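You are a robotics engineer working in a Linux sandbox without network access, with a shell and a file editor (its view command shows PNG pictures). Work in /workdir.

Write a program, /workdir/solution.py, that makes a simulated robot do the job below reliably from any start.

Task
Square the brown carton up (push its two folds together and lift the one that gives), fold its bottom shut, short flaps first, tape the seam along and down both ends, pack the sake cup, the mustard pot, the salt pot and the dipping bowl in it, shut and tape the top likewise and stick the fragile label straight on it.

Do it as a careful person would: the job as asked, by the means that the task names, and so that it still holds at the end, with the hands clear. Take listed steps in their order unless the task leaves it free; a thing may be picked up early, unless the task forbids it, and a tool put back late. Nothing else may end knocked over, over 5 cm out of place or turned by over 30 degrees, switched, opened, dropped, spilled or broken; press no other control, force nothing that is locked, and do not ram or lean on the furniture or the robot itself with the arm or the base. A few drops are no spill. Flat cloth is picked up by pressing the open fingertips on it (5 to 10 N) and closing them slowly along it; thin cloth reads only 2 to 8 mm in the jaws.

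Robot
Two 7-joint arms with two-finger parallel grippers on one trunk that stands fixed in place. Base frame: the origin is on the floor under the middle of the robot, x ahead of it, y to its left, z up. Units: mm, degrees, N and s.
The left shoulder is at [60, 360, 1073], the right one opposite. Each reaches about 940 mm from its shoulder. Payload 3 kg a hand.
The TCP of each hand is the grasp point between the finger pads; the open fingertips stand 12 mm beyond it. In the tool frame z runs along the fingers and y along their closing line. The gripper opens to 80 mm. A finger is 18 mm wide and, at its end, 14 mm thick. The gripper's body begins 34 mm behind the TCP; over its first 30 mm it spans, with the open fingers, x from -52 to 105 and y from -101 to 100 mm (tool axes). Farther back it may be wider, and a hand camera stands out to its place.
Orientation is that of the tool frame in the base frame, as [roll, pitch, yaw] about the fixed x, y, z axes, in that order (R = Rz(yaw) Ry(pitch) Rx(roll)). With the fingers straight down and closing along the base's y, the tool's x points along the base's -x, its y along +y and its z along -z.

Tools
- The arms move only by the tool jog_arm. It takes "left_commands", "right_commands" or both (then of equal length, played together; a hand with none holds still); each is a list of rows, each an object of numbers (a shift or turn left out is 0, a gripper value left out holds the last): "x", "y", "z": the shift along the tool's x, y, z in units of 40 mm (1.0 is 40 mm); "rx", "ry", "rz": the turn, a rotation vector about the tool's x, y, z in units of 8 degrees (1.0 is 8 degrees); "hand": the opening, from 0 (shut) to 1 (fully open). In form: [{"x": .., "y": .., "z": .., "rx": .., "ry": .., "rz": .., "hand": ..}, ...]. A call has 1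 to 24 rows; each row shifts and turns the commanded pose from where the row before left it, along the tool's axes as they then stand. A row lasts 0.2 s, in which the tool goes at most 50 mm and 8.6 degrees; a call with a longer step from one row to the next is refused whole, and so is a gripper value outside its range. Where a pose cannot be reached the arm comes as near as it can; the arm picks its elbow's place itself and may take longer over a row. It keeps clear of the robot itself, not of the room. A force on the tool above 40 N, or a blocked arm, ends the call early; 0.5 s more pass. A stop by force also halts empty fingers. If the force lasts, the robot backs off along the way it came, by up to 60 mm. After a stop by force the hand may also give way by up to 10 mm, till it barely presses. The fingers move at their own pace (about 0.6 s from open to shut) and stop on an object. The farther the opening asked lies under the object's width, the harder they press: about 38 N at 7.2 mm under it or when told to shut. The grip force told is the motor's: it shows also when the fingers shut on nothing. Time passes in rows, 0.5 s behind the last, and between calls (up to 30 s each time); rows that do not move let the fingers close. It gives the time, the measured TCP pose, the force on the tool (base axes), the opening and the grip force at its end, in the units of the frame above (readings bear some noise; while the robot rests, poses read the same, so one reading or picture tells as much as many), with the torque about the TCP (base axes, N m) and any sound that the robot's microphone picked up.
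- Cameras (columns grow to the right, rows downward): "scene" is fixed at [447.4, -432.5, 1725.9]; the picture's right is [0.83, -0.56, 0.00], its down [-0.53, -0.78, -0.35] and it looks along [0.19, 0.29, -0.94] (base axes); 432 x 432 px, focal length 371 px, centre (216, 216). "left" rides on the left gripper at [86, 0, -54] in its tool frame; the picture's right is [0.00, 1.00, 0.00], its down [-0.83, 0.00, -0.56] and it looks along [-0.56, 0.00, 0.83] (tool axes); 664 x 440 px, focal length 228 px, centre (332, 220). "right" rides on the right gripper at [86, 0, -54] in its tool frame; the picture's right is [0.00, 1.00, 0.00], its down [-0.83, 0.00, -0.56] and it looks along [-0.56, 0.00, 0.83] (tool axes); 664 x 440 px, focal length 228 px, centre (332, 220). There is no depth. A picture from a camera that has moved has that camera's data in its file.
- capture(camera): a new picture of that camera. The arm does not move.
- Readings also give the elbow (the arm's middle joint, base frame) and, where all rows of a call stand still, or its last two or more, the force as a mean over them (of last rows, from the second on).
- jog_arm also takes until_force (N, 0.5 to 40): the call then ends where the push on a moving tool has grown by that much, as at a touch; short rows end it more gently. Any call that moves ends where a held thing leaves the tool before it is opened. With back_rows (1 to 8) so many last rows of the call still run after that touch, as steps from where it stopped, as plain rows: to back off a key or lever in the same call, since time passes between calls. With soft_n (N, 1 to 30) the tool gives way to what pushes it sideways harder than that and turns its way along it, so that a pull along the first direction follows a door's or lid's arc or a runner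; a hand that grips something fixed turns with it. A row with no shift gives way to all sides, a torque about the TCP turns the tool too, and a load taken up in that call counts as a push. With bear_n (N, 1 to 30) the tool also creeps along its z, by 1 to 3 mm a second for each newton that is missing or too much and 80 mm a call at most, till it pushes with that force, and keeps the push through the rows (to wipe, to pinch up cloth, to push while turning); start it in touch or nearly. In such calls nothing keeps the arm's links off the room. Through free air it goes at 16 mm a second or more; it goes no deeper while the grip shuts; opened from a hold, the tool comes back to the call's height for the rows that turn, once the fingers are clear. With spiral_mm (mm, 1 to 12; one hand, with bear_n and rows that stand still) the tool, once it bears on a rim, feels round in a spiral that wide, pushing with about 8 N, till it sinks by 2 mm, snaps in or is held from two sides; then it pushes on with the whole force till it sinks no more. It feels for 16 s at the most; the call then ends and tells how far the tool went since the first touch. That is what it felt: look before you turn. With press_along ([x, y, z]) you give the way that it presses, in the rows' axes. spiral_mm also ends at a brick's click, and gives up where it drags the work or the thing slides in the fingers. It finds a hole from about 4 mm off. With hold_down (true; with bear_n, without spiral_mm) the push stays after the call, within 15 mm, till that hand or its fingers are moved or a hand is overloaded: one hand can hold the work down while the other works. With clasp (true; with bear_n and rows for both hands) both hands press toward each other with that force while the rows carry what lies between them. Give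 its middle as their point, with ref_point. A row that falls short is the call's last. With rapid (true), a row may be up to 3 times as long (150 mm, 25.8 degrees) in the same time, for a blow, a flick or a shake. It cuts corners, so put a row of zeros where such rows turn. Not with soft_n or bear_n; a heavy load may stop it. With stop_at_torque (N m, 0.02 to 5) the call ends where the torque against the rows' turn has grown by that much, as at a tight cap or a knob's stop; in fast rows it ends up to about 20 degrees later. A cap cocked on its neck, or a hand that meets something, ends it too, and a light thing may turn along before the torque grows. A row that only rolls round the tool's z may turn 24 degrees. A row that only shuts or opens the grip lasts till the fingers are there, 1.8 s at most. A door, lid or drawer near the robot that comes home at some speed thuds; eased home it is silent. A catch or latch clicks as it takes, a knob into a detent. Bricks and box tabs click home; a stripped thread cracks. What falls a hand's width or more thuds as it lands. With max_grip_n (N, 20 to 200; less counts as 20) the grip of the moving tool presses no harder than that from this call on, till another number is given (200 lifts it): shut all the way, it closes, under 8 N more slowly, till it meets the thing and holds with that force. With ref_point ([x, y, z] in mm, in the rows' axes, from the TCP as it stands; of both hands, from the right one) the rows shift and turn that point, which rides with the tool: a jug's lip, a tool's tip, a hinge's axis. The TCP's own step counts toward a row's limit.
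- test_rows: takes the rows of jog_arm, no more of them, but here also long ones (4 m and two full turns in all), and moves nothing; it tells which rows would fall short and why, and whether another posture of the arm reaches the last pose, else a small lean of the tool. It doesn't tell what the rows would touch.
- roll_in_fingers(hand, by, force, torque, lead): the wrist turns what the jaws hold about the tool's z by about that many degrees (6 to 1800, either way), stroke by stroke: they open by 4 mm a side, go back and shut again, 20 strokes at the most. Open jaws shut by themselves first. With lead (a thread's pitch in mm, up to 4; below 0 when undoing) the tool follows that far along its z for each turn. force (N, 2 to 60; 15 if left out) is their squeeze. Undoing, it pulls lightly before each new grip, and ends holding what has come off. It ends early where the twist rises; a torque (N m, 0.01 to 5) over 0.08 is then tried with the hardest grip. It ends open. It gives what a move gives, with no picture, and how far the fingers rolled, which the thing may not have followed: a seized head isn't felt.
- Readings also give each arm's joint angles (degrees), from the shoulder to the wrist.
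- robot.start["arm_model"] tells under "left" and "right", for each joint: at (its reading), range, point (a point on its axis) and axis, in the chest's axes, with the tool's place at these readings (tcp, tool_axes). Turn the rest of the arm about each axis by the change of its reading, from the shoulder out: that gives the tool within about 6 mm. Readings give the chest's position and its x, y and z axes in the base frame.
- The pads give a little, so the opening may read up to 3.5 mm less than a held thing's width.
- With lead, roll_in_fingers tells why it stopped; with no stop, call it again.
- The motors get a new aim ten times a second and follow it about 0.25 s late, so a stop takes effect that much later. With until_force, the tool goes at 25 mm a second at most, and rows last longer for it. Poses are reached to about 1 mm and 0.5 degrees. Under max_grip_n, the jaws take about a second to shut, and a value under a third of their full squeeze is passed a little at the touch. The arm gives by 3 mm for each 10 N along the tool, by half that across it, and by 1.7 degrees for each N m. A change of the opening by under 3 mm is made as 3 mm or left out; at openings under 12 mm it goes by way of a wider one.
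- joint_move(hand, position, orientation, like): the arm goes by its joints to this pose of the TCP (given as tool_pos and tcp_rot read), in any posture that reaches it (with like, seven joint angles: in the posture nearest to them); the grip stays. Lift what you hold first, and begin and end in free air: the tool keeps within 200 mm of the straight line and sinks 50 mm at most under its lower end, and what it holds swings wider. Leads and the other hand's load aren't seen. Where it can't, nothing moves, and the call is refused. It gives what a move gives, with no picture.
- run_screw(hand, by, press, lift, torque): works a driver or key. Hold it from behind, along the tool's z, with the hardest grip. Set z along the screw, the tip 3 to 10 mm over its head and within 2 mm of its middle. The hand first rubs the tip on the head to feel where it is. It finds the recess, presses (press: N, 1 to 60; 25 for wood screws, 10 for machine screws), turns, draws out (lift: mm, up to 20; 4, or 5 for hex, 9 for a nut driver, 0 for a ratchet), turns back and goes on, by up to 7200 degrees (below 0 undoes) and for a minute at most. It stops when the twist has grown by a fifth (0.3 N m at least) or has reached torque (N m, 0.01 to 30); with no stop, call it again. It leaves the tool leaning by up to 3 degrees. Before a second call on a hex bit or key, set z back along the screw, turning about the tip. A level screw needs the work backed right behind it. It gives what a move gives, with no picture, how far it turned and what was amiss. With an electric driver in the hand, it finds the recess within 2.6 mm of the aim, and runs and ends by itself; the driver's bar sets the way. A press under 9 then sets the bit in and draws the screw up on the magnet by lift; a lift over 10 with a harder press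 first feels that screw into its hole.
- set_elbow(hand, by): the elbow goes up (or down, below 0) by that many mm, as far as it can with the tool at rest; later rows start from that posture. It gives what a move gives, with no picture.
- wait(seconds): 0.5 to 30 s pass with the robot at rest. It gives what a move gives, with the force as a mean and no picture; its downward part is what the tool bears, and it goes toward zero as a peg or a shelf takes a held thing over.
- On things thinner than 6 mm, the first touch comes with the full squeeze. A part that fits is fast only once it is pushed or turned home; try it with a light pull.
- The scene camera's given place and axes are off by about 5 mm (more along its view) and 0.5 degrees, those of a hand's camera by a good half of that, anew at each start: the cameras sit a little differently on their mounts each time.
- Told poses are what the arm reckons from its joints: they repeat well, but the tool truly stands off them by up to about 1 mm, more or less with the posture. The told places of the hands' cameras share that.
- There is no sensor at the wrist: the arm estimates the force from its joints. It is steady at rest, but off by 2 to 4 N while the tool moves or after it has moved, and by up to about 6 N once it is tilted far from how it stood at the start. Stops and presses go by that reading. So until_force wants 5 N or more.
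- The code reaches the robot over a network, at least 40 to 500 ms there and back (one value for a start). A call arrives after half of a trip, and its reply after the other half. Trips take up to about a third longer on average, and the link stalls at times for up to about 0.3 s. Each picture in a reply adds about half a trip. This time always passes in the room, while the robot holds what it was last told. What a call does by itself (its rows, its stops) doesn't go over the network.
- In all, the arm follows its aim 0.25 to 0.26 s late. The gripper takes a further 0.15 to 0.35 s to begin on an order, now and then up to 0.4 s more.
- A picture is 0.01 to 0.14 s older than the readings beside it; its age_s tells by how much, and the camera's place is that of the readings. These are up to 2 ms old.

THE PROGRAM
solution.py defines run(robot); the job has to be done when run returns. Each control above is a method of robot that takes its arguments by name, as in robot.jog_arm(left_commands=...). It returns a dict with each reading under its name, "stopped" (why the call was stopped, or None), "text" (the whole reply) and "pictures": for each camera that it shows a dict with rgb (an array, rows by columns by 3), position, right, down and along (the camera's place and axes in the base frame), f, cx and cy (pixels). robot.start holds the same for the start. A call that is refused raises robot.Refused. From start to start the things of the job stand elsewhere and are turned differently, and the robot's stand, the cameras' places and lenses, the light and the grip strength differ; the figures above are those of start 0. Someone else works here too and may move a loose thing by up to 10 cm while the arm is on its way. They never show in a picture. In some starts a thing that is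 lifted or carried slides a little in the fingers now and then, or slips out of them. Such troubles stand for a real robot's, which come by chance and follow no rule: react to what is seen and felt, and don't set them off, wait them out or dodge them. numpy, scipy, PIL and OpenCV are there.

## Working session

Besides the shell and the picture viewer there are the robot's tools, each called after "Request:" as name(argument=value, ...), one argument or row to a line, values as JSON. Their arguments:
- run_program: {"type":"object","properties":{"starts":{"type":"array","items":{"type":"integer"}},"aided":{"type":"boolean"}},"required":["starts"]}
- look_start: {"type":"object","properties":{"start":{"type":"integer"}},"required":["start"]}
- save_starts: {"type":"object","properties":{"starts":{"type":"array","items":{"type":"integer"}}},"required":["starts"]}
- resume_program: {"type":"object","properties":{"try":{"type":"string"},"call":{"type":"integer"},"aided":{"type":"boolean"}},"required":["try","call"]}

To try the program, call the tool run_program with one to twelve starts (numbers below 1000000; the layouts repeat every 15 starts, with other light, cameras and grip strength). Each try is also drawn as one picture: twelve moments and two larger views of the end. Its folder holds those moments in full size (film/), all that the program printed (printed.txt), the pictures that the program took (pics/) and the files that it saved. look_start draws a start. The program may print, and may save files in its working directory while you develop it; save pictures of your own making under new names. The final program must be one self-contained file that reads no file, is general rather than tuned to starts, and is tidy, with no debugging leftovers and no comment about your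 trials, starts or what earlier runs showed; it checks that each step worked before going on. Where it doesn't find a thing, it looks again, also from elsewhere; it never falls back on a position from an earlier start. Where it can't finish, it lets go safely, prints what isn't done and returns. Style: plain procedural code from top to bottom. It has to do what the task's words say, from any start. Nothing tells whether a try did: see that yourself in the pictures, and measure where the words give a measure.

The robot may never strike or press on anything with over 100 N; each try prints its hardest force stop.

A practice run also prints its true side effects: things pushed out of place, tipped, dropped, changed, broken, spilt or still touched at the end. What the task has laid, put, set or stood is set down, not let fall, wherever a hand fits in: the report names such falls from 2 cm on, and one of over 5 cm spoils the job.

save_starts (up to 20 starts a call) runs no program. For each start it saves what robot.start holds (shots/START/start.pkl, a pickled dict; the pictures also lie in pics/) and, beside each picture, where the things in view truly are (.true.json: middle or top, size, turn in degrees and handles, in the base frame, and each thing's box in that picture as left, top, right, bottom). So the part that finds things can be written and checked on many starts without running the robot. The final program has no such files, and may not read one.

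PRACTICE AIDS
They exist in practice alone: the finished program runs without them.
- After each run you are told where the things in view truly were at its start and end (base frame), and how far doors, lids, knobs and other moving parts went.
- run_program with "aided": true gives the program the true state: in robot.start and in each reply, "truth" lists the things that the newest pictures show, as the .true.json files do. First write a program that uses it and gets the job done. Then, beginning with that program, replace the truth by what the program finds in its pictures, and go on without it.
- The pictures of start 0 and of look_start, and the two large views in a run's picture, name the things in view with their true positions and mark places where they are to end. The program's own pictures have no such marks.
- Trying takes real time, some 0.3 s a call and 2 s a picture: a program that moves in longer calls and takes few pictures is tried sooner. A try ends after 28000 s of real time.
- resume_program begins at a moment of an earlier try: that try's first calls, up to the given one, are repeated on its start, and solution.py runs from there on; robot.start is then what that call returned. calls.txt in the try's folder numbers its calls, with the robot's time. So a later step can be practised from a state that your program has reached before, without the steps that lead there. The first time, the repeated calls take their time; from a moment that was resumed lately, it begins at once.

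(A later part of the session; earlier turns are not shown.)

Request:
run_program(
  starts=[0,1,2,3,4,5,6,7,8,9,10,11],
  aided=true,
)

```text
start 0: the program ran to its end; ended at 21 s after 13 calls; force stops 0; side effects: none; picture: runs/039_start0/film.png
truly, at the start (base frame, mm): brown carton middle [759.0, -274.0, 742.0], turned -83.0 degrees; sake cup middle [710.0, 59.0, 760.0], turned 129.0 degrees; brown carton inside top [715.0, -280.0, 818.0], turned -83.0 degrees; mustard pot middle [655.0, 155.0, 761.0], turned -132.0 degrees; salt pot middle [787.0, -99.0, 759.0], turned -110.0 degrees; dipping bowl middle [639.0, -90.0, 757.0], turned -165.0 degrees; fragile label middle [831.0, 96.0, 815.0], turned -88.0 degrees; brown carton left bottom flap middle [671.0, -255.0, 748.0], turned to 0.0 degrees (shut 90.0, open 0.0); brown carton front bottom flap middle [671.0, -285.0, 742.0], turned to 0.0 degrees (shut 90.0, open 0.0); brown carton back bottom flap middle [689.0, -434.0, 751.0], turned to 0.0 degrees (shut 90.0, open 0.0); brown carton left wall middle [755.0, -244.0, 748.0], turned to 2.0 degrees (shut 90.0, open 0.0); label feeder middle [857.0, 97.0, 777.0], turned -88.0 degrees; brown carton back wall middle [777.0, -423.0, 751.0], turned to 178.0 degrees (shut 90.0, open 0.0); brown carton left top flap middle [839.0, -234.0, 748.0], turned to 0.0 degrees (shut 90.0, open 0.0)
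truly, at the end (base frame, mm): brown carton middle [759.0, -274.0, 742.0], turned -83.0 degrees; sake cup middle [710.0, 59.0, 760.0], turned 129.0 degrees; brown carton inside top [715.0, -280.0, 818.0], turned -83.0 degrees; mustard pot middle [655.0, 155.0, 761.0], turned -132.0 degrees; salt pot middle [787.0, -99.0, 759.0], turned -110.0 degrees; dipping bowl middle [639.0, -90.0, 757.0], turned -165.0 degrees; fragile label middle [831.0, 96.0, 815.0], turned -88.0 degrees; brown carton back wall middle [777.0, -423.0, 751.0], turned to 178.0 degrees (shut 90.0, open 0.0); brown carton back bottom flap middle [689.0, -434.0, 751.0], turned to 0.0 degrees (shut 90.0, open 0.0); brown carton back top flap middle [866.0, -412.0, 751.0], turned to 0.0 degrees (shut 90.0, open 0.0); label feeder middle [857.0, 97.0, 777.0], turned -88.0 degrees; brown carton front bottom flap middle [671.0, -285.0, 742.0], turned to 0.0 degrees (shut 90.0, open 0.0); brown carton left wall middle [755.0, -244.0, 748.0], turned to 2.0 degrees (shut 90.0, open 0.0); brown carton left bottom flap middle [671.0, -255.0, 748.0], turned to 0.0 degrees (shut 90.0, open 0.0); brown carton front top flap middle [847.0, -263.0, 742.0], turned to 0.0 degrees (shut 90.0, open 0.0); red tape gun middle [892.0, -603.0, 769.0], turned -3.0 degrees
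truly, parts that move: brown carton left bottom flap turns from 90 (shut) to 0 (open) degrees: 0 at the start, 0 to 0 on the way, 0 at the end; brown carton front bottom flap turns from 90 (shut) to 0 (open) degrees: 0 at the start, 0 to 0 on the way, 0 at the end; brown carton back bottom flap turns from 90 (shut) to 0 (open) degrees: 0 at the start, 0 to 0 on the way, 0 at the end; brown carton left wall turns from 90 (shut) to 0 (open) degrees: 2 at the start, 2 to 2 on the way, 2 at the end; brown carton back wall turns from 90 (shut) to 0 (open) degrees: 178 at the start, 178 to 178 on the way, 178 at the end; brown carton left top flap turns from 90 (shut) to 0 (open) degrees: 0 at the start, 0 to 0 on the way, 0 at the end; brown carton back top flap turns from 90 (shut) to 0 (open) degrees: 0 at the start, 0 to 0 on the way, 0 at the end; brown carton front top flap turns from 90 (shut) to 0 (open) degrees: 0 at the start, 0 to 0 on the way, 0 at the end

start 1: the program ran to its end; ended at 21 s after 13 calls; force stops 0; side effects: none; picture: runs/039_start1/film.png
truly, at the start (base frame, mm): brown carton middle [714.0, -143.0, 742.0], turned -80.0 degrees; sake cup middle [595.0, 59.0, 760.0], turned -89.0 degrees; brown carton inside top [670.0, -151.0, 818.0], turned -80.0 degrees; mustard pot middle [776.0, 181.0, 761.0], turned 35.0 degrees; salt pot middle [687.0, 32.0, 759.0], turned -87.0 degrees; dipping bowl middle [888.0, -37.0, 757.0], turned 157.0 degrees; fragile label middle [903.0, 106.0, 815.0], turned -105.0 degrees; brown carton back bottom flap middle [653.0, -307.0, 751.0], turned to 0.0 degrees (shut 90.0, open 0.0); brown carton back wall middle [740.0, -291.0, 751.0], turned to 178.0 degrees (shut 90.0, open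 0.0); brown carton front bottom flap middle [626.0, -159.0, 742.0], turned to 0.0 degrees (shut 90.0, open 0.0); brown carton left bottom flap middle [625.0, -129.0, 748.0], turned to 0.0 degrees (shut 90.0, open 0.0); brown carton left wall middle [708.0, -114.0, 748.0], turned to 2.0 degrees (shut 90.0, open 0.0); brown carton back top flap middle [828.0, -275.0, 751.0], turned to 0.0 degrees (shut 90.0, open 0.0); brown carton front top flap middle [801.0, -127.0, 742.0], turned to 0.0 degrees (shut 90.0, open 0.0); brown carton left top flap middle [792.0, -98.0, 748.0], turned to 0.0 degrees (shut 90.0, open 0.0)
truly, at the end (base frame, mm): brown carton middle [714.0, -143.0, 742.0], turned -80.0 degrees; sake cup middle [595.0, 59.0, 760.0], turned -89.0 degrees; brown carton inside top [670.0, -151.0, 818.0], turned -80.0 degrees; mustard pot middle [776.0, 181.0, 761.0], turned 35.0 degrees; salt pot middle [687.0, 32.0, 759.0], turned -87.0 degrees; dipping bowl middle [888.0, -37.0, 757.0], turned 157.0 degrees; fragile label middle [903.0, 106.0, 815.0], turned -105.0 degrees; brown carton right wall middle [746.0, -320.0, 744.0], turned to 2.0 degrees (shut 90.0, open 0.0); brown carton right bottom flap middle [662.0, -335.0, 744.0], turned to -0.0 degrees (shut 90.0, open 0.0); brown carton back wall middle [740.0, -291.0, 751.0], turned to 178.0 degrees (shut 90.0, open 0.0); brown carton back bottom flap middle [653.0, -307.0, 751.0], turned to 0.0 degrees (shut 90.0, open 0.0); brown carton right top flap middle [829.0, -305.0, 744.0], turned to -0.0 degrees (shut 90.0, open 0.0); brown carton back top flap middle [828.0, -275.0, 751.0], turned to 0.0 degrees (shut 90.0, open 0.0); red tape gun middle [855.0, -586.0, 769.0], turned -14.0 degrees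; label feeder middle [928.0, 100.0, 777.0], turned -105.0 degrees; brown carton front bottom flap middle [626.0, -159.0, 742.0], turned to 0.0 degrees (shut 90.0, open 0.0)
truly, parts that move: brown carton back bottom flap turns from 90 (shut) to 0 (open) degrees: 0 at the start, 0 to 0 on the way, 0 at the end; brown carton back wall turns from 90 (shut) to 0 (open) degrees: 178 at the start, 178 to 178 on the way, 178 at the end; brown carton front bottom flap turns from 90 (shut) to 0 (open) degrees: 0 at the start, 0 to 0 on the way, 0 at the end; brown carton left bottom flap turns from 90 (shut) to 0 (open) degrees: 0 at the start, 0 to 0 on the way, 0 at the end; brown carton left wall turns from 90 (shut) to 0 (open) degrees: 2 at the start, 2 to 2 on the way, 2 at the end; brown carton back top flap turns from 90 (shut) to 0 (open) degrees: 0 at the start, 0 to 0 on the way, 0 at the end; brown carton front top flap turns from 90 (shut) to 0 (open) degrees: 0 at the start, 0 to 0 on the way, 0 at the end; brown carton left top flap turns from 90 (shut) to 0 (open) degrees: 0 at the start, 0 to 0 on the way, 0 at the end

start 2: the program ran to its end; ended at 22 s after 13 calls; force stops 0; side effects: none; picture: runs/039_start2/film.png
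truly, at the start (base frame, mm): brown carton middle [712.0, -91.0, 742.0], turned -84.0 degrees; sake cup middle [866.0, 35.0, 760.0], turned 104.0 degrees; brown carton inside top [668.0, -95.0, 818.0], turned -84.0 degrees; mustard pot middle [576.0, 194.0, 761.0], turned -72.0 degrees; salt pot middle [733.0, 301.0, 759.0], turned 41.0 degrees; dipping bowl middle [766.0, 90.0, 757.0], turned -19.0 degrees; fragile label middle [887.0, 215.0, 815.0], turned -108.0 degrees; brown carton back bottom flap middle [641.0, -249.0, 751.0], turned to 0.0 degrees (shut 90.0, open 0.0); brown carton back wall middle [729.0, -240.0, 751.0], turned to 178.0 degrees (shut 90.0, open 0.0); brown carton front bottom flap middle [624.0, -100.0, 742.0], turned to 0.0 degrees (shut 90.0, open 0.0); brown carton left bottom flap middle [625.0, -70.0, 748.0], turned to 0.0 degrees (shut 90.0, open 0.0); brown carton back top flap middle [817.0, -230.0, 751.0], turned to 0.0 degrees (shut 90.0, open 0.0); brown carton left wall middle [709.0, -61.0, 748.0], turned to 2.0 degrees (shut 90.0, open 0.0); brown carton front top flap middle [801.0, -81.0, 742.0], turned to 0.0 degrees (shut 90.0, open 0.0); brown carton left top flap middle [794.0, -51.0, 748.0], turned to 0.0 degrees (shut 90.0, open 0.0); red tape gun middle [755.0, -463.0, 769.0], turned 10.0 degrees
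truly, at the end (base frame, mm): brown carton middle [712.0, -91.0, 742.0], turned -84.0 degrees; sake cup middle [866.0, 35.0, 760.0], turned 104.0 degrees; brown carton inside top [668.0, -95.0, 818.0], turned -84.0 degrees; mustard pot middle [576.0, 194.0, 761.0], turned -72.0 degrees; salt pot middle [733.0, 301.0, 759.0], turned 41.0 degrees; dipping bowl middle [766.0, 90.0, 757.0], turned -19.0 degrees; fragile label middle [887.0, 215.0, 815.0], turned -108.0 degrees; red tape gun middle [755.0, -463.0, 769.0], turned 10.0 degrees; label feeder middle [912.0, 207.0, 777.0], turned -108.0 degrees; brown carton right wall middle [732.0, -270.0, 744.0], turned to 2.0 degrees (shut 90.0, open 0.0); brown carton right bottom flap middle [648.0, -279.0, 744.0], turned to -0.0 degrees (shut 90.0, open 0.0); brown carton right top flap middle [817.0, -260.0, 744.0], turned to -0.0 degrees (shut 90.0, open 0.0); brown carton back wall middle [729.0, -240.0, 751.0], turned to 178.0 degrees (shut 90.0, open 0.0); brown carton back bottom flap middle [641.0, -249.0, 751.0], turned to 0.0 degrees (shut 90.0, open 0.0); brown carton back top flap middle [817.0, -230.0, 751.0], turned to 0.0 degrees (shut 90.0, open 0.0); brown carton left top flap middle [794.0, -51.0, 748.0], turned to 0.0 degrees (shut 90.0, open 0.0)
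truly, parts that move: brown carton back bottom flap turns from 90 (shut) to 0 (open) degrees: 0 at the start, 0 to 0 on the way, 0 at the end; brown carton back wall turns from 90 (shut) to 0 (open) degrees: 178 at the start, 178 to 178 on the way, 178 at the end; brown carton front bottom flap turns from 90 (shut) to 0 (open) degrees: 0 at the start, 0 to 0 on the way, 0 at the end; brown carton left bottom flap turns from 90 (shut) to 0 (open) degrees: 0 at the start, 0 to 0 on the way, 0 at the end; brown carton back top flap turns from 90 (shut) to 0 (open) degrees: 0 at the start, 0 to 0 on the way, 0 at the end; brown carton left wall turns from 90 (shut) to 0 (open) degrees: 2 at the start, 2 to 2 on the way, 2 at the end; brown carton front top flap turns from 90 (shut) to 0 (open) degrees: 0 at the start, 0 to 0 on the way, 0 at the end; brown carton left top flap turns from 90 (shut) to 0 (open) degrees: 0 at the start, 0 to 0 on the way, 0 at the end

start 3: the program ran to its end; ended at 23 s after 13 calls; force stops 0; side effects: none; picture: runs/039_start3/film.png
truly, at the start (base frame, mm): brown carton middle [712.0, -45.0, 742.0], turned -81.0 degrees; sake cup middle [661.0, 130.0, 760.0], turned 135.0 degrees; brown carton inside top [668.0, -52.0, 818.0], turned -81.0 degrees; mustard pot middle [667.0, 344.0, 761.0], turned -2.0 degrees; salt pot middle [657.0, 258.0, 759.0], turned -162.0 degrees; dipping bowl middle [762.0, 151.0, 757.0], turned 83.0 degrees; fragile label middle [864.0, 264.0, 815.0], turned -66.0 degrees; brown carton back bottom flap middle [648.0, -207.0, 751.0], turned to 0.0 degrees (shut 90.0, open 0.0); brown carton back wall middle [736.0, -193.0, 751.0], turned to 178.0 degrees (shut 90.0, open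 0.0); brown carton front bottom flap middle [624.0, -59.0, 742.0], turned to 0.0 degrees (shut 90.0, open 0.0); brown carton left bottom flap middle [623.0, -29.0, 748.0], turned to 0.0 degrees (shut 90.0, open 0.0); brown carton left wall middle [707.0, -15.0, 748.0], turned to 2.0 degrees (shut 90.0, open 0.0); brown carton back top flap middle [824.0, -179.0, 751.0], turned to 0.0 degrees (shut 90.0, open 0.0); brown carton front top flap middle [800.0, -31.0, 742.0], turned to 0.0 degrees (shut 90.0, open 0.0); brown carton left top flap middle [791.0, -2.0, 748.0], turned to 0.0 degrees (shut 90.0, open 0.0); red tape gun middle [738.0, -480.0, 769.0], turned 14.0 degrees
truly, at the end (base frame, mm): brown carton middle [712.0, -45.0, 742.0], turned -81.0 degrees; sake cup middle [661.0, 130.0, 760.0], turned 135.0 degrees; brown carton inside top [668.0, -52.0, 818.0], turned -81.0 degrees; mustard pot middle [667.0, 344.0, 761.0], turned -2.0 degrees; salt pot middle [657.0, 258.0, 759.0], turned -162.0 degrees; dipping bowl middle [762.0, 151.0, 757.0], turned 83.0 degrees; fragile label middle [864.0, 264.0, 815.0], turned -66.0 degrees; red tape gun middle [738.0, -480.0, 769.0], turned 14.0 degrees; label feeder middle [888.0, 275.0, 777.0], turned -66.0 degrees; brown carton right wall middle [741.0, -223.0, 744.0], turned to 2.0 degrees (shut 90.0, open 0.0); brown carton left top flap middle [791.0, -2.0, 748.0], turned to 0.0 degrees (shut 90.0, open 0.0); brown carton back wall middle [736.0, -193.0, 751.0], turned to 178.0 degrees (shut 90.0, open 0.0); brown carton left wall middle [707.0, -15.0, 748.0], turned to 2.0 degrees (shut 90.0, open 0.0); brown carton right top flap middle [825.0, -209.0, 744.0], turned to -0.0 degrees (shut 90.0, open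 0.0); brown carton back bottom flap middle [648.0, -207.0, 751.0], turned to 0.0 degrees (shut 90.0, open 0.0); brown carton front top flap middle [800.0, -31.0, 742.0], turned to 0.0 degrees (shut 90.0, open 0.0)
truly, parts that move: brown carton back bottom flap turns from 90 (shut) to 0 (open) degrees: 0 at the start, 0 to 0 on the way, 0 at the end; brown carton back wall turns from 90 (shut) to 0 (open) degrees: 178 at the start, 178 to 178 on the way, 178 at the end; brown carton front bottom flap turns from 90 (shut) to 0 (open) degrees: 0 at the start, 0 to 0 on the way, 0 at the end; brown carton left bottom flap turns from 90 (shut) to 0 (open) degrees: 0 at the start, 0 to 0 on the way, 0 at the end; brown carton left wall turns from 90 (shut) to 0 (open) degrees: 2 at the start, 2 to 2 on the way, 2 at the end; brown carton back top flap turns from 90 (shut) to 0 (open) degrees: 0 at the start, 0 to 0 on the way, 0 at the end; brown carton front top flap turns from 90 (shut) to 0 (open) degrees: 0 at the start, 0 to 0 on the way, 0 at the end; brown carton left top flap turns from 90 (shut) to 0 (open) degrees: 0 at the start, 0 to 0 on the way, 0 at the end

start 4: the program ran to its end; ended at 19 s after 13 calls; force stops 0; side effects: none; picture: runs/039_start4/film.png
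truly, at the start (base frame, mm): brown carton middle [740.0, 25.0, 742.0], turned -90.0 degrees; sake cup middle [583.0, 235.0, 760.0], turned -5.0 degrees; brown carton inside top [695.0, 25.0, 818.0], turned -90.0 degrees; mustard pot middle [771.0, 281.0, 761.0], turned 44.0 degrees; salt pot middle [793.0, 163.0, 759.0], turned -165.0 degrees; dipping bowl middle [798.0, 399.0, 757.0], turned 105.0 degrees; fragile label middle [860.0, 280.0, 815.0], turned -90.0 degrees; brown carton back bottom flap middle [651.0, -125.0, 751.0], turned to 0.0 degrees (shut 90.0, open 0.0); brown carton back wall middle [740.0, -125.0, 751.0], turned to 178.0 degrees (shut 90.0, open 0.0); brown carton back top flap middle [829.0, -125.0, 751.0], turned to 0.0 degrees (shut 90.0, open 0.0); brown carton front bottom flap middle [651.0, 25.0, 742.0], turned to 0.0 degrees (shut 90.0, open 0.0); brown carton left bottom flap middle [655.0, 55.0, 748.0], turned to 0.0 degrees (shut 90.0, open 0.0); brown carton left wall middle [740.0, 55.0, 748.0], turned to 2.0 degrees (shut 90.0, open 0.0); red tape gun middle [774.0, -391.0, 769.0], turned 10.0 degrees; brown carton front top flap middle [829.0, 25.0, 742.0], turned to 0.0 degrees (shut 90.0, open 0.0); brown carton left top flap middle [825.0, 55.0, 748.0], turned to 0.0 degrees (shut 90.0, open 0.0)
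truly, at the end (base frame, mm): brown carton middle [740.0, 25.0, 742.0], turned -90.0 degrees; sake cup middle [583.0, 235.0, 760.0], turned -5.0 degrees; brown carton inside top [695.0, 25.0, 818.0], turned -90.0 degrees; mustard pot middle [771.0, 281.0, 761.0], turned 44.0 degrees; salt pot middle [793.0, 163.0, 759.0], turned -165.0 degrees; dipping bowl middle [798.0, 399.0, 757.0], turned 105.0 degrees; fragile label middle [860.0, 280.0, 815.0], turned -90.0 degrees; red tape gun middle [774.0, -391.0, 769.0], turned 10.0 degrees; label feeder middle [886.0, 280.0, 777.0], turned -90.0 degrees; brown carton left wall middle [740.0, 55.0, 748.0], turned to 2.0 degrees (shut 90.0, open 0.0); brown carton left top flap middle [825.0, 55.0, 748.0], turned to 0.0 degrees (shut 90.0, open 0.0); brown carton left bottom flap middle [655.0, 55.0, 748.0], turned to 0.0 degrees (shut 90.0, open 0.0); brown carton front top flap middle [829.0, 25.0, 742.0], turned to 0.0 degrees (shut 90.0, open 0.0); brown carton front bottom flap middle [651.0, 25.0, 742.0], turned to 0.0 degrees (shut 90.0, open 0.0); brown carton right wall middle [740.0, -155.0, 744.0], turned to 2.0 degrees (shut 90.0, open 0.0); brown carton right top flap middle [825.0, -155.0, 744.0], turned to -0.0 degrees (shut 90.0, open 0.0)
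truly, parts that move: brown carton back bottom flap turns from 90 (shut) to 0 (open) degrees: 0 at the start, 0 to 0 on the way, 0 at the end; brown carton back wall turns from 90 (shut) to 0 (open) degrees: 178 at the start, 178 to 178 on the way, 178 at the end; brown carton back top flap turns from 90 (shut) to 0 (open) degrees: 0 at the start, 0 to 0 on the way, 0 at the end; brown carton front bottom flap turns from 90 (shut) to 0 (open) degrees: 0 at the start, 0 to 0 on the way, 0 at the end; brown carton left bottom flap turns from 90 (shut) to 0 (open) degrees: 0 at the start, 0 to 0 on the way, 0 at the end; brown carton left wall turns from 90 (shut) to 0 (open) degrees: 2 at the start, 2 to 2 on the way, 2 at the end; brown carton front top flap turns from 90 (shut) to 0 (open) degrees: 0 at the start, 0 to 0 on the way, 0 at the end; brown carton left top flap turns from 90 (shut) to 0 (open) degrees: 0 at the start, 0 to 0 on the way, 0 at the end

start 5: the program ran to its end; ended at 22 s after 13 calls; force stops 0; side effects: none; picture: runs/039_start5/film.png
truly, at the start (base frame, mm): brown carton middle [692.0, -90.0, 742.0], turned -97.0 degrees; sake cup middle [624.0, 100.0, 760.0], turned -112.0 degrees; brown carton inside top [648.0, -84.0, 818.0], turned -97.0 degrees; mustard pot middle [709.0, 166.0, 761.0], turned 99.0 degrees; salt pot middle [779.0, 75.0, 759.0], turned -42.0 degrees; dipping bowl middle [614.0, 308.0, 757.0], turned 28.0 degrees; fragile label middle [894.0, 219.0, 815.0], turned -106.0 degrees; brown carton back bottom flap middle [586.0, -228.0, 751.0], turned to 0.0 degrees (shut 90.0, open 0.0); brown carton back wall middle [674.0, -239.0, 751.0], turned to 178.0 degrees (shut 90.0, open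 0.0); brown carton front bottom flap middle [604.0, -79.0, 742.0], turned to 0.0 degrees (shut 90.0, open 0.0); brown carton left bottom flap middle [611.0, -50.0, 748.0], turned to 0.0 degrees (shut 90.0, open 0.0); brown carton left wall middle [696.0, -60.0, 748.0], turned to 2.0 degrees (shut 90.0, open 0.0); brown carton back top flap middle [763.0, -249.0, 751.0], turned to 0.0 degrees (shut 90.0, open 0.0); brown carton front top flap middle [780.0, -100.0, 742.0], turned to 0.0 degrees (shut 90.0, open 0.0); brown carton left top flap middle [780.0, -70.0, 748.0], turned to 0.0 degrees (shut 90.0, open 0.0); red tape gun middle [771.0, -445.0, 769.0], turned 19.0 degrees
truly, at the end (base frame, mm): brown carton middle [692.0, -90.0, 742.0], turned -97.0 degrees; sake cup middle [624.0, 100.0, 760.0], turned -112.0 degrees; brown carton inside top [648.0, -84.0, 818.0], turned -97.0 degrees; mustard pot middle [709.0, 166.0, 761.0], turned 99.0 degrees; salt pot middle [779.0, 75.0, 759.0], turned -42.0 degrees; dipping bowl middle [614.0, 308.0, 757.0], turned 28.0 degrees; fragile label middle [894.0, 219.0, 815.0], turned -106.0 degrees; red tape gun middle [771.0, -445.0, 769.0], turned 19.0 degrees; label feeder middle [919.0, 212.0, 777.0], turned -106.0 degrees; brown carton right top flap middle [755.0, -279.0, 744.0], turned to -0.0 degrees (shut 90.0, open 0.0); brown carton back top flap middle [763.0, -249.0, 751.0], turned to 0.0 degrees (shut 90.0, open 0.0); brown carton right wall middle [671.0, -269.0, 744.0], turned to 2.0 degrees (shut 90.0, open 0.0); brown carton back wall middle [674.0, -239.0, 751.0], turned to 178.0 degrees (shut 90.0, open 0.0); brown carton right bottom flap middle [586.0, -258.0, 744.0], turned to -0.0 degrees (shut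 90.0, open 0.0); brown carton back bottom flap middle [586.0, -228.0, 751.0], turned to 0.0 degrees (shut 90.0, open 0.0); brown carton left wall middle [696.0, -60.0, 748.0], turned to 2.0 degrees (shut 90.0, open 0.0)
truly, parts that move: brown carton back bottom flap turns from 90 (shut) to 0 (open) degrees: 0 at the start, 0 to 0 on the way, 0 at the end; brown carton back wall turns from 90 (shut) to 0 (open) degrees: 178 at the start, 178 to 178 on the way, 178 at the end; brown carton front bottom flap turns from 90 (shut) to 0 (open) degrees: 0 at the start, 0 to 0 on the way, 0 at the end; brown carton left bottom flap turns from 90 (shut) to 0 (open) degrees: 0 at the start, 0 to 0 on the way, 0 at the end; brown carton left wall turns from 90 (shut) to 0 (open) degrees: 2 at the start, 2 to 2 on the way, 2 at the end; brown carton back top flap turns from 90 (shut) to 0 (open) degrees: 0 at the start, 0 to 0 on the way, 0 at the end; brown carton front top flap turns from 90 (shut) to 0 (open) degrees: 0 at the start, 0 to 0 on the way, 0 at the end; brown carton left top flap turns from 90 (shut) to 0 (open) degrees: 0 at the start, 0 to 0 on the way, 0 at the end

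start 6: the program ran to its end; ended at 19 s after 13 calls; force stops 0; side effects: none; picture: runs/039_start6/film.png
truly, at the start (base frame, mm): brown carton middle [712.0, -159.0, 742.0], turned -99.0 degrees; sake cup middle [798.0, 165.0, 760.0], turned 172.0 degrees; brown carton inside top [668.0, -152.0, 818.0], turned -99.0 degrees; mustard pot middle [887.0, -34.0, 761.0], turned -3.0 degrees; salt pot middle [788.0, 3.0, 759.0], turned 97.0 degrees; dipping bowl middle [788.0, 239.0, 757.0], turned 85.0 degrees; fragile label middle [897.0, 153.0, 815.0], turned -107.0 degrees; brown carton back bottom flap middle [600.0, -293.0, 751.0], turned to 0.0 degrees (shut 90.0, open 0.0); brown carton back wall middle [687.0, -307.0, 751.0], turned to 178.0 degrees (shut 90.0, open 0.0); brown carton front bottom flap middle [624.0, -145.0, 742.0], turned to 0.0 degrees (shut 90.0, open 0.0); brown carton left bottom flap middle [633.0, -116.0, 748.0], turned to 0.0 degrees (shut 90.0, open 0.0); brown carton back top flap middle [775.0, -322.0, 751.0], turned to 0.0 degrees (shut 90.0, open 0.0); brown carton left wall middle [716.0, -130.0, 748.0], turned to 2.0 degrees (shut 90.0, open 0.0); brown carton front top flap middle [799.0, -174.0, 742.0], turned to 0.0 degrees (shut 90.0, open 0.0); brown carton left top flap middle [800.0, -143.0, 748.0], turned to 0.0 degrees (shut 90.0, open 0.0); red tape gun middle [792.0, -497.0, 769.0], turned -3.0 degrees
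truly, at the end (base frame, mm): brown carton middle [712.0, -159.0, 742.0], turned -99.0 degrees; sake cup middle [798.0, 165.0, 760.0], turned 172.0 degrees; brown carton inside top [668.0, -152.0, 818.0], turned -99.0 degrees; mustard pot middle [887.0, -34.0, 761.0], turned -3.0 degrees; salt pot middle [788.0, 3.0, 759.0], turned 97.0 degrees; dipping bowl middle [788.0, 239.0, 757.0], turned 85.0 degrees; fragile label middle [897.0, 153.0, 815.0], turned -107.0 degrees; red tape gun middle [792.0, -497.0, 769.0], turned -3.0 degrees; brown carton right top flap middle [766.0, -351.0, 744.0], turned to -0.0 degrees (shut 90.0, open 0.0); brown carton back top flap middle [775.0, -322.0, 751.0], turned to 0.0 degrees (shut 90.0, open 0.0); brown carton right wall middle [682.0, -337.0, 744.0], turned to 2.0 degrees (shut 90.0, open 0.0); brown carton back wall middle [687.0, -307.0, 751.0], turned to 178.0 degrees (shut 90.0, open 0.0); label feeder middle [922.0, 145.0, 777.0], turned -107.0 degrees; brown carton right bottom flap middle [599.0, -323.0, 744.0], turned to -0.0 degrees (shut 90.0, open 0.0); brown carton back bottom flap middle [600.0, -293.0, 751.0], turned to 0.0 degrees (shut 90.0, open 0.0); brown carton front top flap middle [799.0, -174.0, 742.0], turned to 0.0 degrees (shut 90.0, open 0.0)
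truly, parts that move: brown carton back bottom flap turns from 90 (shut) to 0 (open) degrees: 0 at the start, 0 to 0 on the way, 0 at the end; brown carton back wall turns from 90 (shut) to 0 (open) degrees: 178 at the start, 178 to 178 on the way, 178 at the end; brown carton front bottom flap turns from 90 (shut) to 0 (open) degrees: 0 at the start, 0 to 0 on the way, 0 at the end; brown carton left bottom flap turns from 90 (shut) to 0 (open) degrees: 0 at the start, 0 to 0 on the way, 0 at the end; brown carton back top flap turns from 90 (shut) to 0 (open) degrees: 0 at the start, 0 to 0 on the way, 0 at the end; brown carton left wall turns from 90 (shut) to 0 (open) degrees: 2 at the start, 2 to 2 on the way, 2 at the end; brown carton front top flap turns from 90 (shut) to 0 (open) degrees: 0 at the start, 0 to 0 on the way, 0 at the end; brown carton left top flap turns from 90 (shut) to 0 (open) degrees: 0 at the start, 0 to 0 on the way, 0 at the end

start 7: the program ran to its end; ended at 24 s after 13 calls; force stops 0; side effects: none; picture: runs/039_start7/film.png
truly, at the start (base frame, mm): sake cup middle [678.0, -4.0, 760.0], turned 106.0 degrees; brown carton inside top [663.0, -311.0, 818.0], turned -67.0 degrees; mustard pot middle [596.0, 170.0, 761.0], turned -150.0 degrees; salt pot middle [910.0, -175.0, 759.0], turned -180.0 degrees; dipping bowl middle [777.0, 128.0, 757.0], turned -15.0 degrees; fragile label middle [865.0, 55.0, 815.0], turned -95.0 degrees; brown carton left bottom flap middle [614.0, -299.0, 748.0], turned to 0.0 degrees (shut 90.0, open 0.0); brown carton front bottom flap middle [622.0, -329.0, 742.0], turned to 0.0 degrees (shut 90.0, open 0.0); brown carton back bottom flap middle [680.0, -467.0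, 751.0], turned to 0.0 degrees (shut 90.0, open 0.0); brown carton left wall middle [692.0, -267.0, 748.0], turned to 2.0 degrees (shut 90.0, open 0.0); brown carton right bottom flap middle [695.0, -493.0, 744.0], turned to -0.0 degrees (shut 90.0, open 0.0); brown carton back wall middle [762.0, -433.0, 751.0], turned to 178.0 degrees (shut 90.0, open 0.0); brown carton left top flap middle [771.0, -234.0, 748.0], turned to 0.0 degrees (shut 90.0, open 0.0); brown carton front top flap middle [786.0, -260.0, 742.0], turned to 0.0 degrees (shut 90.0, open 0.0)
truly, at the end (base frame, mm): brown carton middle [704.0, -294.0, 742.0], turned -67.0 degrees; sake cup middle [678.0, -4.0, 760.0], turned 106.0 degrees; brown carton inside top [663.0, -311.0, 818.0], turned -67.0 degrees; mustard pot middle [596.0, 170.0, 761.0], turned -150.0 degrees; salt pot middle [910.0, -175.0, 759.0], turned -180.0 degrees; dipping bowl middle [777.0, 128.0, 757.0], turned -15.0 degrees; fragile label middle [865.0, 55.0, 815.0], turned -95.0 degrees; brown carton back wall middle [762.0, -433.0, 751.0], turned to 178.0 degrees (shut 90.0, open 0.0); brown carton back bottom flap middle [680.0, -467.0, 751.0], turned to 0.0 degrees (shut 90.0, open 0.0); brown carton back top flap middle [843.0, -398.0, 751.0], turned to 0.0 degrees (shut 90.0, open 0.0); brown carton front bottom flap middle [622.0, -329.0, 742.0], turned to 0.0 degrees (shut 90.0, open 0.0); brown carton left wall middle [692.0, -267.0, 748.0], turned to 2.0 degrees (shut 90.0, open 0.0); brown carton front top flap middle [786.0, -260.0, 742.0], turned to 0.0 degrees (shut 90.0, open 0.0); brown carton left bottom flap middle [614.0, -299.0, 748.0], turned to 0.0 degrees (shut 90.0, open 0.0); brown carton left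 top flap middle [771.0, -234.0, 748.0], turned to 0.0 degrees (shut 90.0, open 0.0); label feeder middle [891.0, 53.0, 777.0], turned -95.0 degrees
truly, parts that move: brown carton left bottom flap turns from 90 (shut) to 0 (open) degrees: 0 at the start, 0 to 0 on the way, 0 at the end; brown carton front bottom flap turns from 90 (shut) to 0 (open) degrees: 0 at the start, 0 to 0 on the way, 0 at the end; brown carton back bottom flap turns from 90 (shut) to 0 (open) degrees: 0 at the start, 0 to 0 on the way, 0 at the end; brown carton left wall turns from 90 (shut) to 0 (open) degrees: 2 at the start, 2 to 2 on the way, 2 at the end; brown carton right bottom flap turns from 90 (shut) to 0 (open) degrees: -0 at the start, -0 to -0 on the way, -0 at the end; brown carton back wall turns from 90 (shut) to 0 (open) degrees: 178 at the start, 178 to 178 on the way, 178 at the end; brown carton left top flap turns from 90 (shut) to 0 (open) degrees: 0 at the start, 0 to 0 on the way, 0 at the end; brown carton front top flap turns from 90 (shut) to 0 (open) degrees: 0 at the start, 0 to 0 on the way, 0 at the end

start 8: the program ran to its end; ended at 23 s after 13 calls; force stops 0; side effects: none; picture: runs/039_start8/film.png
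truly, at the start (base frame, mm): brown carton middle [757.0, -215.0, 742.0], turned -77.0 degrees; sake cup middle [710.0, -36.0, 760.0], turned -23.0 degrees; brown carton inside top [714.0, -225.0, 818.0], turned -77.0 degrees; mustard pot middle [730.0, 153.0, 761.0], turned 20.0 degrees; salt pot middle [636.0, 178.0, 759.0], turned -172.0 degrees; dipping bowl middle [596.0, 74.0, 757.0], turned -175.0 degrees; fragile label middle [909.0, 89.0, 815.0], turned -81.0 degrees; brown carton left bottom flap middle [668.0, -204.0, 748.0], turned to 0.0 degrees (shut 90.0, open 0.0); brown carton front bottom flap middle [670.0, -235.0, 742.0], turned to 0.0 degrees (shut 90.0, open 0.0); brown carton left wall middle [751.0, -186.0, 748.0], turned to 2.0 degrees (shut 90.0, open 0.0); brown carton back bottom flap middle [703.0, -381.0, 751.0], turned to 0.0 degrees (shut 90.0, open 0.0); brown carton right bottom flap middle [713.0, -409.0, 744.0], turned to -0.0 degrees (shut 90.0, open 0.0); brown carton back wall middle [790.0, -362.0, 751.0], turned to 178.0 degrees (shut 90.0, open 0.0); brown carton left top flap middle [833.0, -167.0, 748.0], turned to 0.0 degrees (shut 90.0, open 0.0); label feeder middle [935.0, 93.0, 777.0], turned -81.0 degrees; brown carton front top flap middle [844.0, -196.0, 742.0], turned to 0.0 degrees (shut 90.0, open 0.0)
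truly, at the end (base frame, mm): brown carton middle [757.0, -215.0, 742.0], turned -77.0 degrees; sake cup middle [710.0, -36.0, 760.0], turned -23.0 degrees; brown carton inside top [714.0, -225.0, 818.0], turned -77.0 degrees; mustard pot middle [730.0, 153.0, 761.0], turned 20.0 degrees; salt pot middle [636.0, 178.0, 759.0], turned -172.0 degrees; dipping bowl middle [596.0, 74.0, 757.0], turned -175.0 degrees; fragile label middle [909.0, 89.0, 815.0], turned -81.0 degrees; brown carton back bottom flap middle [703.0, -381.0, 751.0], turned to 0.0 degrees (shut 90.0, open 0.0); brown carton back wall middle [790.0, -362.0, 751.0], turned to 178.0 degrees (shut 90.0, open 0.0); red tape gun middle [782.0, -591.0, 769.0], turned 34.0 degrees; brown carton back top flap middle [876.0, -342.0, 751.0], turned to 0.0 degrees (shut 90.0, open 0.0); label feeder middle [935.0, 93.0, 777.0], turned -81.0 degrees; brown carton front bottom flap middle [670.0, -235.0, 742.0], turned to 0.0 degrees (shut 90.0, open 0.0); brown carton left bottom flap middle [668.0, -204.0, 748.0], turned to 0.0 degrees (shut 90.0, open 0.0); brown carton left wall middle [751.0, -186.0, 748.0], turned to 2.0 degrees (shut 90.0, open 0.0); brown carton left top flap middle [833.0, -167.0, 748.0], turned to 0.0 degrees (shut 90.0, open 0.0)
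truly, parts that move: brown carton left bottom flap turns from 90 (shut) to 0 (open) degrees: 0 at the start, 0 to 0 on the way, 0 at the end; brown carton front bottom flap turns from 90 (shut) to 0 (open) degrees: 0 at the start, 0 to 0 on the way, 0 at the end; brown carton left wall turns from 90 (shut) to 0 (open) degrees: 2 at the start, 2 to 2 on the way, 2 at the end; brown carton back bottom flap turns from 90 (shut) to 0 (open) degrees: 0 at the start, 0 to 0 on the way, 0 at the end; brown carton right bottom flap turns from 90 (shut) to 0 (open) degrees: -0 at the start, -0 to -0 on the way, -0 at the end; brown carton back wall turns from 90 (shut) to 0 (open) degrees: 178 at the start, 178 to 178 on the way, 178 at the end; brown carton left top flap turns from 90 (shut) to 0 (open) degrees: 0 at the start, 0 to 0 on the way, 0 at the end; brown carton front top flap turns from 90 (shut) to 0 (open) degrees: 0 at the start, 0 to 0 on the way, 0 at the end

start 9: the program ran to its end; ended at 21 s after 13 calls; force stops 0; side effects: none; picture: runs/039_start9/film.png
truly, at the start (base frame, mm): brown carton middle [746.0, -152.0, 742.0], turned -90.0 degrees; sake cup middle [662.0, 43.0, 760.0], turned 145.0 degrees; brown carton inside top [701.0, -152.0, 818.0], turned -90.0 degrees; mustard pot middle [629.0, 248.0, 761.0], turned -92.0 degrees; salt pot middle [759.0, 186.0, 759.0], turned -168.0 degrees; dipping bowl middle [790.0, 51.0, 757.0], turned -19.0 degrees; fragile label middle [888.0, 140.0, 815.0], turned -81.0 degrees; brown carton back bottom flap middle [658.0, -303.0, 751.0], turned to 0.0 degrees (shut 90.0, open 0.0); brown carton right bottom flap middle [663.0, -333.0, 744.0], turned to -0.0 degrees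 (shut 90.0, open 0.0); brown carton front bottom flap middle [657.0, -153.0, 742.0], turned to 0.0 degrees (shut 90.0, open 0.0); brown carton left bottom flap middle [661.0, -123.0, 748.0], turned to 0.0 degrees (shut 90.0, open 0.0); brown carton back wall middle [747.0, -302.0, 751.0], turned to 178.0 degrees (shut 90.0, open 0.0); brown carton left wall middle [746.0, -122.0, 748.0], turned to 2.0 degrees (shut 90.0, open 0.0); brown carton back top flap middle [836.0, -301.0, 751.0], turned to 0.0 degrees (shut 90.0, open 0.0); brown carton front top flap middle [835.0, -151.0, 742.0], turned to 0.0 degrees (shut 90.0, open 0.0); brown carton left top flap middle [831.0, -121.0, 748.0], turned to 0.0 degrees (shut 90.0, open 0.0)
truly, at the end (base frame, mm): brown carton middle [746.0, -152.0, 742.0], turned -90.0 degrees; sake cup middle [662.0, 43.0, 760.0], turned 145.0 degrees; brown carton inside top [701.0, -152.0, 818.0], turned -90.0 degrees; mustard pot middle [629.0, 248.0, 761.0], turned -92.0 degrees; salt pot middle [759.0, 186.0, 759.0], turned -168.0 degrees; dipping bowl middle [790.0, 51.0, 757.0], turned -19.0 degrees; fragile label middle [888.0, 140.0, 815.0], turned -81.0 degrees; red tape gun middle [791.0, -553.0, 769.0], turned 23.0 degrees; brown carton right wall middle [747.0, -332.0, 744.0], turned to 2.0 degrees (shut 90.0, open 0.0); brown carton back wall middle [747.0, -302.0, 751.0], turned to 178.0 degrees (shut 90.0, open 0.0); brown carton right bottom flap middle [663.0, -333.0, 744.0], turned to -0.0 degrees (shut 90.0, open 0.0); brown carton right top flap middle [832.0, -331.0, 744.0], turned to -0.0 degrees (shut 90.0, open 0.0); brown carton back bottom flap middle [658.0, -303.0, 751.0], turned to 0.0 degrees (shut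 90.0, open 0.0); brown carton back top flap middle [836.0, -301.0, 751.0], turned to 0.0 degrees (shut 90.0, open 0.0); label feeder middle [914.0, 144.0, 777.0], turned -81.0 degrees; brown carton front bottom flap middle [657.0, -153.0, 742.0], turned to 0.0 degrees (shut 90.0, open 0.0)
truly, parts that move: brown carton back bottom flap turns from 90 (shut) to 0 (open) degrees: 0 at the start, 0 to 0 on the way, 0 at the end; brown carton right bottom flap turns from 90 (shut) to 0 (open) degrees: -0 at the start, -0 to -0 on the way, -0 at the end; brown carton front bottom flap turns from 90 (shut) to 0 (open) degrees: 0 at the start, 0 to 0 on the way, 0 at the end; brown carton left bottom flap turns from 90 (shut) to 0 (open) degrees: 0 at the start, 0 to 0 on the way, 0 at the end; brown carton back wall turns from 90 (shut) to 0 (open) degrees: 178 at the start, 178 to 178 on the way, 178 at the end; brown carton left wall turns from 90 (shut) to 0 (open) degrees: 2 at the start, 2 to 2 on the way, 2 at the end; brown carton back top flap turns from 90 (shut) to 0 (open) degrees: 0 at the start, 0 to 0 on the way, 0 at the end; brown carton front top flap turns from 90 (shut) to 0 (open) degrees: 0 at the start, 0 to 0 on the way, 0 at the end

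start 10: the program ran to its end; ended at 18 s after 13 calls; force stops 0; side effects: none; picture: runs/039_start10/film.png
truly, at the start (base frame, mm): brown carton middle [758.0, -144.0, 742.0], turned -90.0 degrees; sake cup middle [721.0, 102.0, 760.0], turned 0.0 degrees; brown carton inside top [713.0, -144.0, 818.0], turned -90.0 degrees; mustard pot middle [783.0, 21.0, 761.0], turned 158.0 degrees; salt pot middle [767.0, 193.0, 759.0], turned 63.0 degrees; dipping bowl middle [639.0, 199.0, 757.0], turned 67.0 degrees; fragile label middle [898.0, 83.0, 815.0], turned -98.0 degrees; brown carton back bottom flap middle [668.0, -294.0, 751.0], turned to 0.0 degrees (shut 90.0, open 0.0); brown carton back wall middle [756.0, -294.0, 751.0], turned to 178.0 degrees (shut 90.0, open 0.0); brown carton front bottom flap middle [669.0, -144.0, 742.0], turned to 0.0 degrees (shut 90.0, open 0.0); brown carton left bottom flap middle [673.0, -114.0, 748.0], turned to 0.0 degrees (shut 90.0, open 0.0); brown carton left wall middle [758.0, -114.0, 748.0], turned to 2.0 degrees (shut 90.0, open 0.0); brown carton back top flap middle [845.0, -295.0, 751.0], turned to 0.0 degrees (shut 90.0, open 0.0)
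truly, at the end (base frame, mm): brown carton middle [758.0, -144.0, 742.0], turned -90.0 degrees; sake cup middle [721.0, 102.0, 760.0], turned 0.0 degrees; brown carton inside top [713.0, -144.0, 818.0], turned -90.0 degrees; mustard pot middle [783.0, 21.0, 761.0], turned 158.0 degrees; salt pot middle [767.0, 193.0, 759.0], turned 63.0 degrees; dipping bowl middle [639.0, 199.0, 757.0], turned 67.0 degrees; fragile label middle [898.0, 83.0, 815.0], turned -98.0 degrees; brown carton right wall middle [756.0, -325.0, 744.0], turned to 2.0 degrees (shut 90.0, open 0.0); brown carton right bottom flap middle [671.0, -324.0, 744.0], turned to -0.0 degrees (shut 90.0, open 0.0); brown carton back wall middle [756.0, -294.0, 751.0], turned to 178.0 degrees (shut 90.0, open 0.0); brown carton right top flap middle [841.0, -325.0, 744.0], turned to -0.0 degrees (shut 90.0, open 0.0); red tape gun middle [756.0, -630.0, 769.0], turned 33.0 degrees; brown carton back bottom flap middle [668.0, -294.0, 751.0], turned to 0.0 degrees (shut 90.0, open 0.0); brown carton back top flap middle [845.0, -295.0, 751.0], turned to 0.0 degrees (shut 90.0, open 0.0); label feeder middle [924.0, 80.0, 777.0], turned -98.0 degrees; brown carton front bottom flap middle [669.0, -144.0, 742.0], turned to 0.0 degrees (shut 90.0, open 0.0)
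truly, parts that move: brown carton back bottom flap turns from 90 (shut) to 0 (open) degrees: 0 at the start, 0 to 0 on the way, 0 at the end; brown carton back wall turns from 90 (shut) to 0 (open) degrees: 178 at the start, 178 to 178 on the way, 178 at the end; brown carton front bottom flap turns from 90 (shut) to 0 (open) degrees: 0 at the start, 0 to 0 on the way, 0 at the end; brown carton left bottom flap turns from 90 (shut) to 0 (open) degrees: 0 at the start, 0 to 0 on the way, 0 at the end; brown carton left wall turns from 90 (shut) to 0 (open) degrees: 2 at the start, 2 to 2 on the way, 2 at the end; brown carton back top flap turns from 90 (shut) to 0 (open) degrees: 0 at the start, 0 to 0 on the way, 0 at the end; brown carton front top flap turns from 90 (shut) to 0 (open) degrees: 0 at the start, 0 to 0 on the way, 0 at the end; brown carton left top flap turns from 90 (shut) to 0 (open) degrees: 0 at the start, 0 to 0 on the way, 0 at the end

start 11: the program ran to its end; ended at 21 s after 13 calls; force stops 0; side effects: none; picture: runs/039_start11/film.png
truly, at the start (base frame, mm): brown carton middle [687.0, -265.0, 742.0], turned -99.0 degrees; sake cup middle [650.0, 71.0, 760.0], turned 91.0 degrees; brown carton inside top [643.0, -258.0, 818.0], turned -99.0 degrees; mustard pot middle [824.0, -88.0, 761.0], turned 101.0 degrees; salt pot middle [781.0, -2.0, 759.0], turned -56.0 degrees; dipping bowl middle [711.0, 185.0, 757.0], turned 124.0 degrees; fragile label middle [899.0, 46.0, 815.0], turned -91.0 degrees; brown carton back bottom flap middle [575.0, -399.0, 751.0], turned to 0.0 degrees (shut 90.0, open 0.0); brown carton front bottom flap middle [599.0, -251.0, 742.0], turned to 0.0 degrees (shut 90.0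, open 0.0); brown carton left bottom flap middle [608.0, -222.0, 748.0], turned to 0.0 degrees (shut 90.0, open 0.0); brown carton back wall middle [663.0, -413.0, 751.0], turned to 178.0 degrees (shut 90.0, open 0.0); brown carton left wall middle [692.0, -235.0, 748.0], turned to 2.0 degrees (shut 90.0, open 0.0); brown carton left top flap middle [775.0, -249.0, 748.0], turned to 0.0 degrees (shut 90.0, open 0.0); brown carton back top flap middle [751.0, -427.0, 751.0], turned to 0.0 degrees (shut 90.0, open 0.0); brown carton front top flap middle [775.0, -279.0, 742.0], turned to 0.0 degrees (shut 90.0, open 0.0); label feeder middle [925.0, 46.0, 777.0], turned -91.0 degrees
truly, at the end (base frame, mm): brown carton middle [687.0, -265.0, 742.0], turned -99.0 degrees; sake cup middle [650.0, 71.0, 760.0], turned 91.0 degrees; mustard pot middle [824.0, -88.0, 761.0], turned 101.0 degrees; salt pot middle [781.0, -2.0, 759.0], turned -56.0 degrees; dipping bowl middle [711.0, 185.0, 757.0], turned 124.0 degrees; fragile label middle [899.0, 46.0, 815.0], turned -91.0 degrees; brown carton back top flap middle [751.0, -427.0, 751.0], turned to 0.0 degrees (shut 90.0, open 0.0); brown carton back wall middle [663.0, -413.0, 751.0], turned to 178.0 degrees (shut 90.0, open 0.0); brown carton front top flap middle [775.0, -279.0, 742.0], turned to 0.0 degrees (shut 90.0, open 0.0); brown carton back bottom flap middle [575.0, -399.0, 751.0], turned to 0.0 degrees (shut 90.0, open 0.0); red tape gun middle [751.0, -641.0, 769.0], turned 30.0 degrees; brown carton left top flap middle [775.0, -249.0, 748.0], turned to 0.0 degrees (shut 90.0, open 0.0); brown carton left wall middle [692.0, -235.0, 748.0], turned to 2.0 degrees (shut 90.0, open 0.0); brown carton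 front bottom flap middle [599.0, -251.0, 742.0], turned to 0.0 degrees (shut 90.0, open 0.0); label feeder middle [925.0, 46.0, 777.0], turned -91.0 degrees; brown carton left bottom flap middle [608.0, -222.0, 748.0], turned to 0.0 degrees (shut 90.0, open 0.0)
truly, parts that move: brown carton back bottom flap turns from 90 (shut) to 0 (open) degrees: 0 at the start, 0 to 0 on the way, 0 at the end; brown carton front bottom flap turns from 90 (shut) to 0 (open) degrees: 0 at the start, 0 to 0 on the way, 0 at the end; brown carton left bottom flap turns from 90 (shut) to 0 (open) degrees: 0 at the start, 0 to 0 on the way, 0 at the end; brown carton back wall turns from 90 (shut) to 0 (open) degrees: 178 at the start, 178 to 178 on the way, 178 at the end; brown carton left wall turns from 90 (shut) to 0 (open) degrees: 2 at the start, 2 to 2 on the way, 2 at the end; brown carton left top flap turns from 90 (shut) to 0 (open) degrees: 0 at the start, 0 to 0 on the way, 0 at the end; brown carton back top flap turns from 90 (shut) to 0 (open) degrees: 0 at the start, 0 to 0 on the way, 0 at the end; brown carton front top flap turns from 90 (shut) to 0 (open) degrees: 0 at the start, 0 to 0 on the way, 0 at the end
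```

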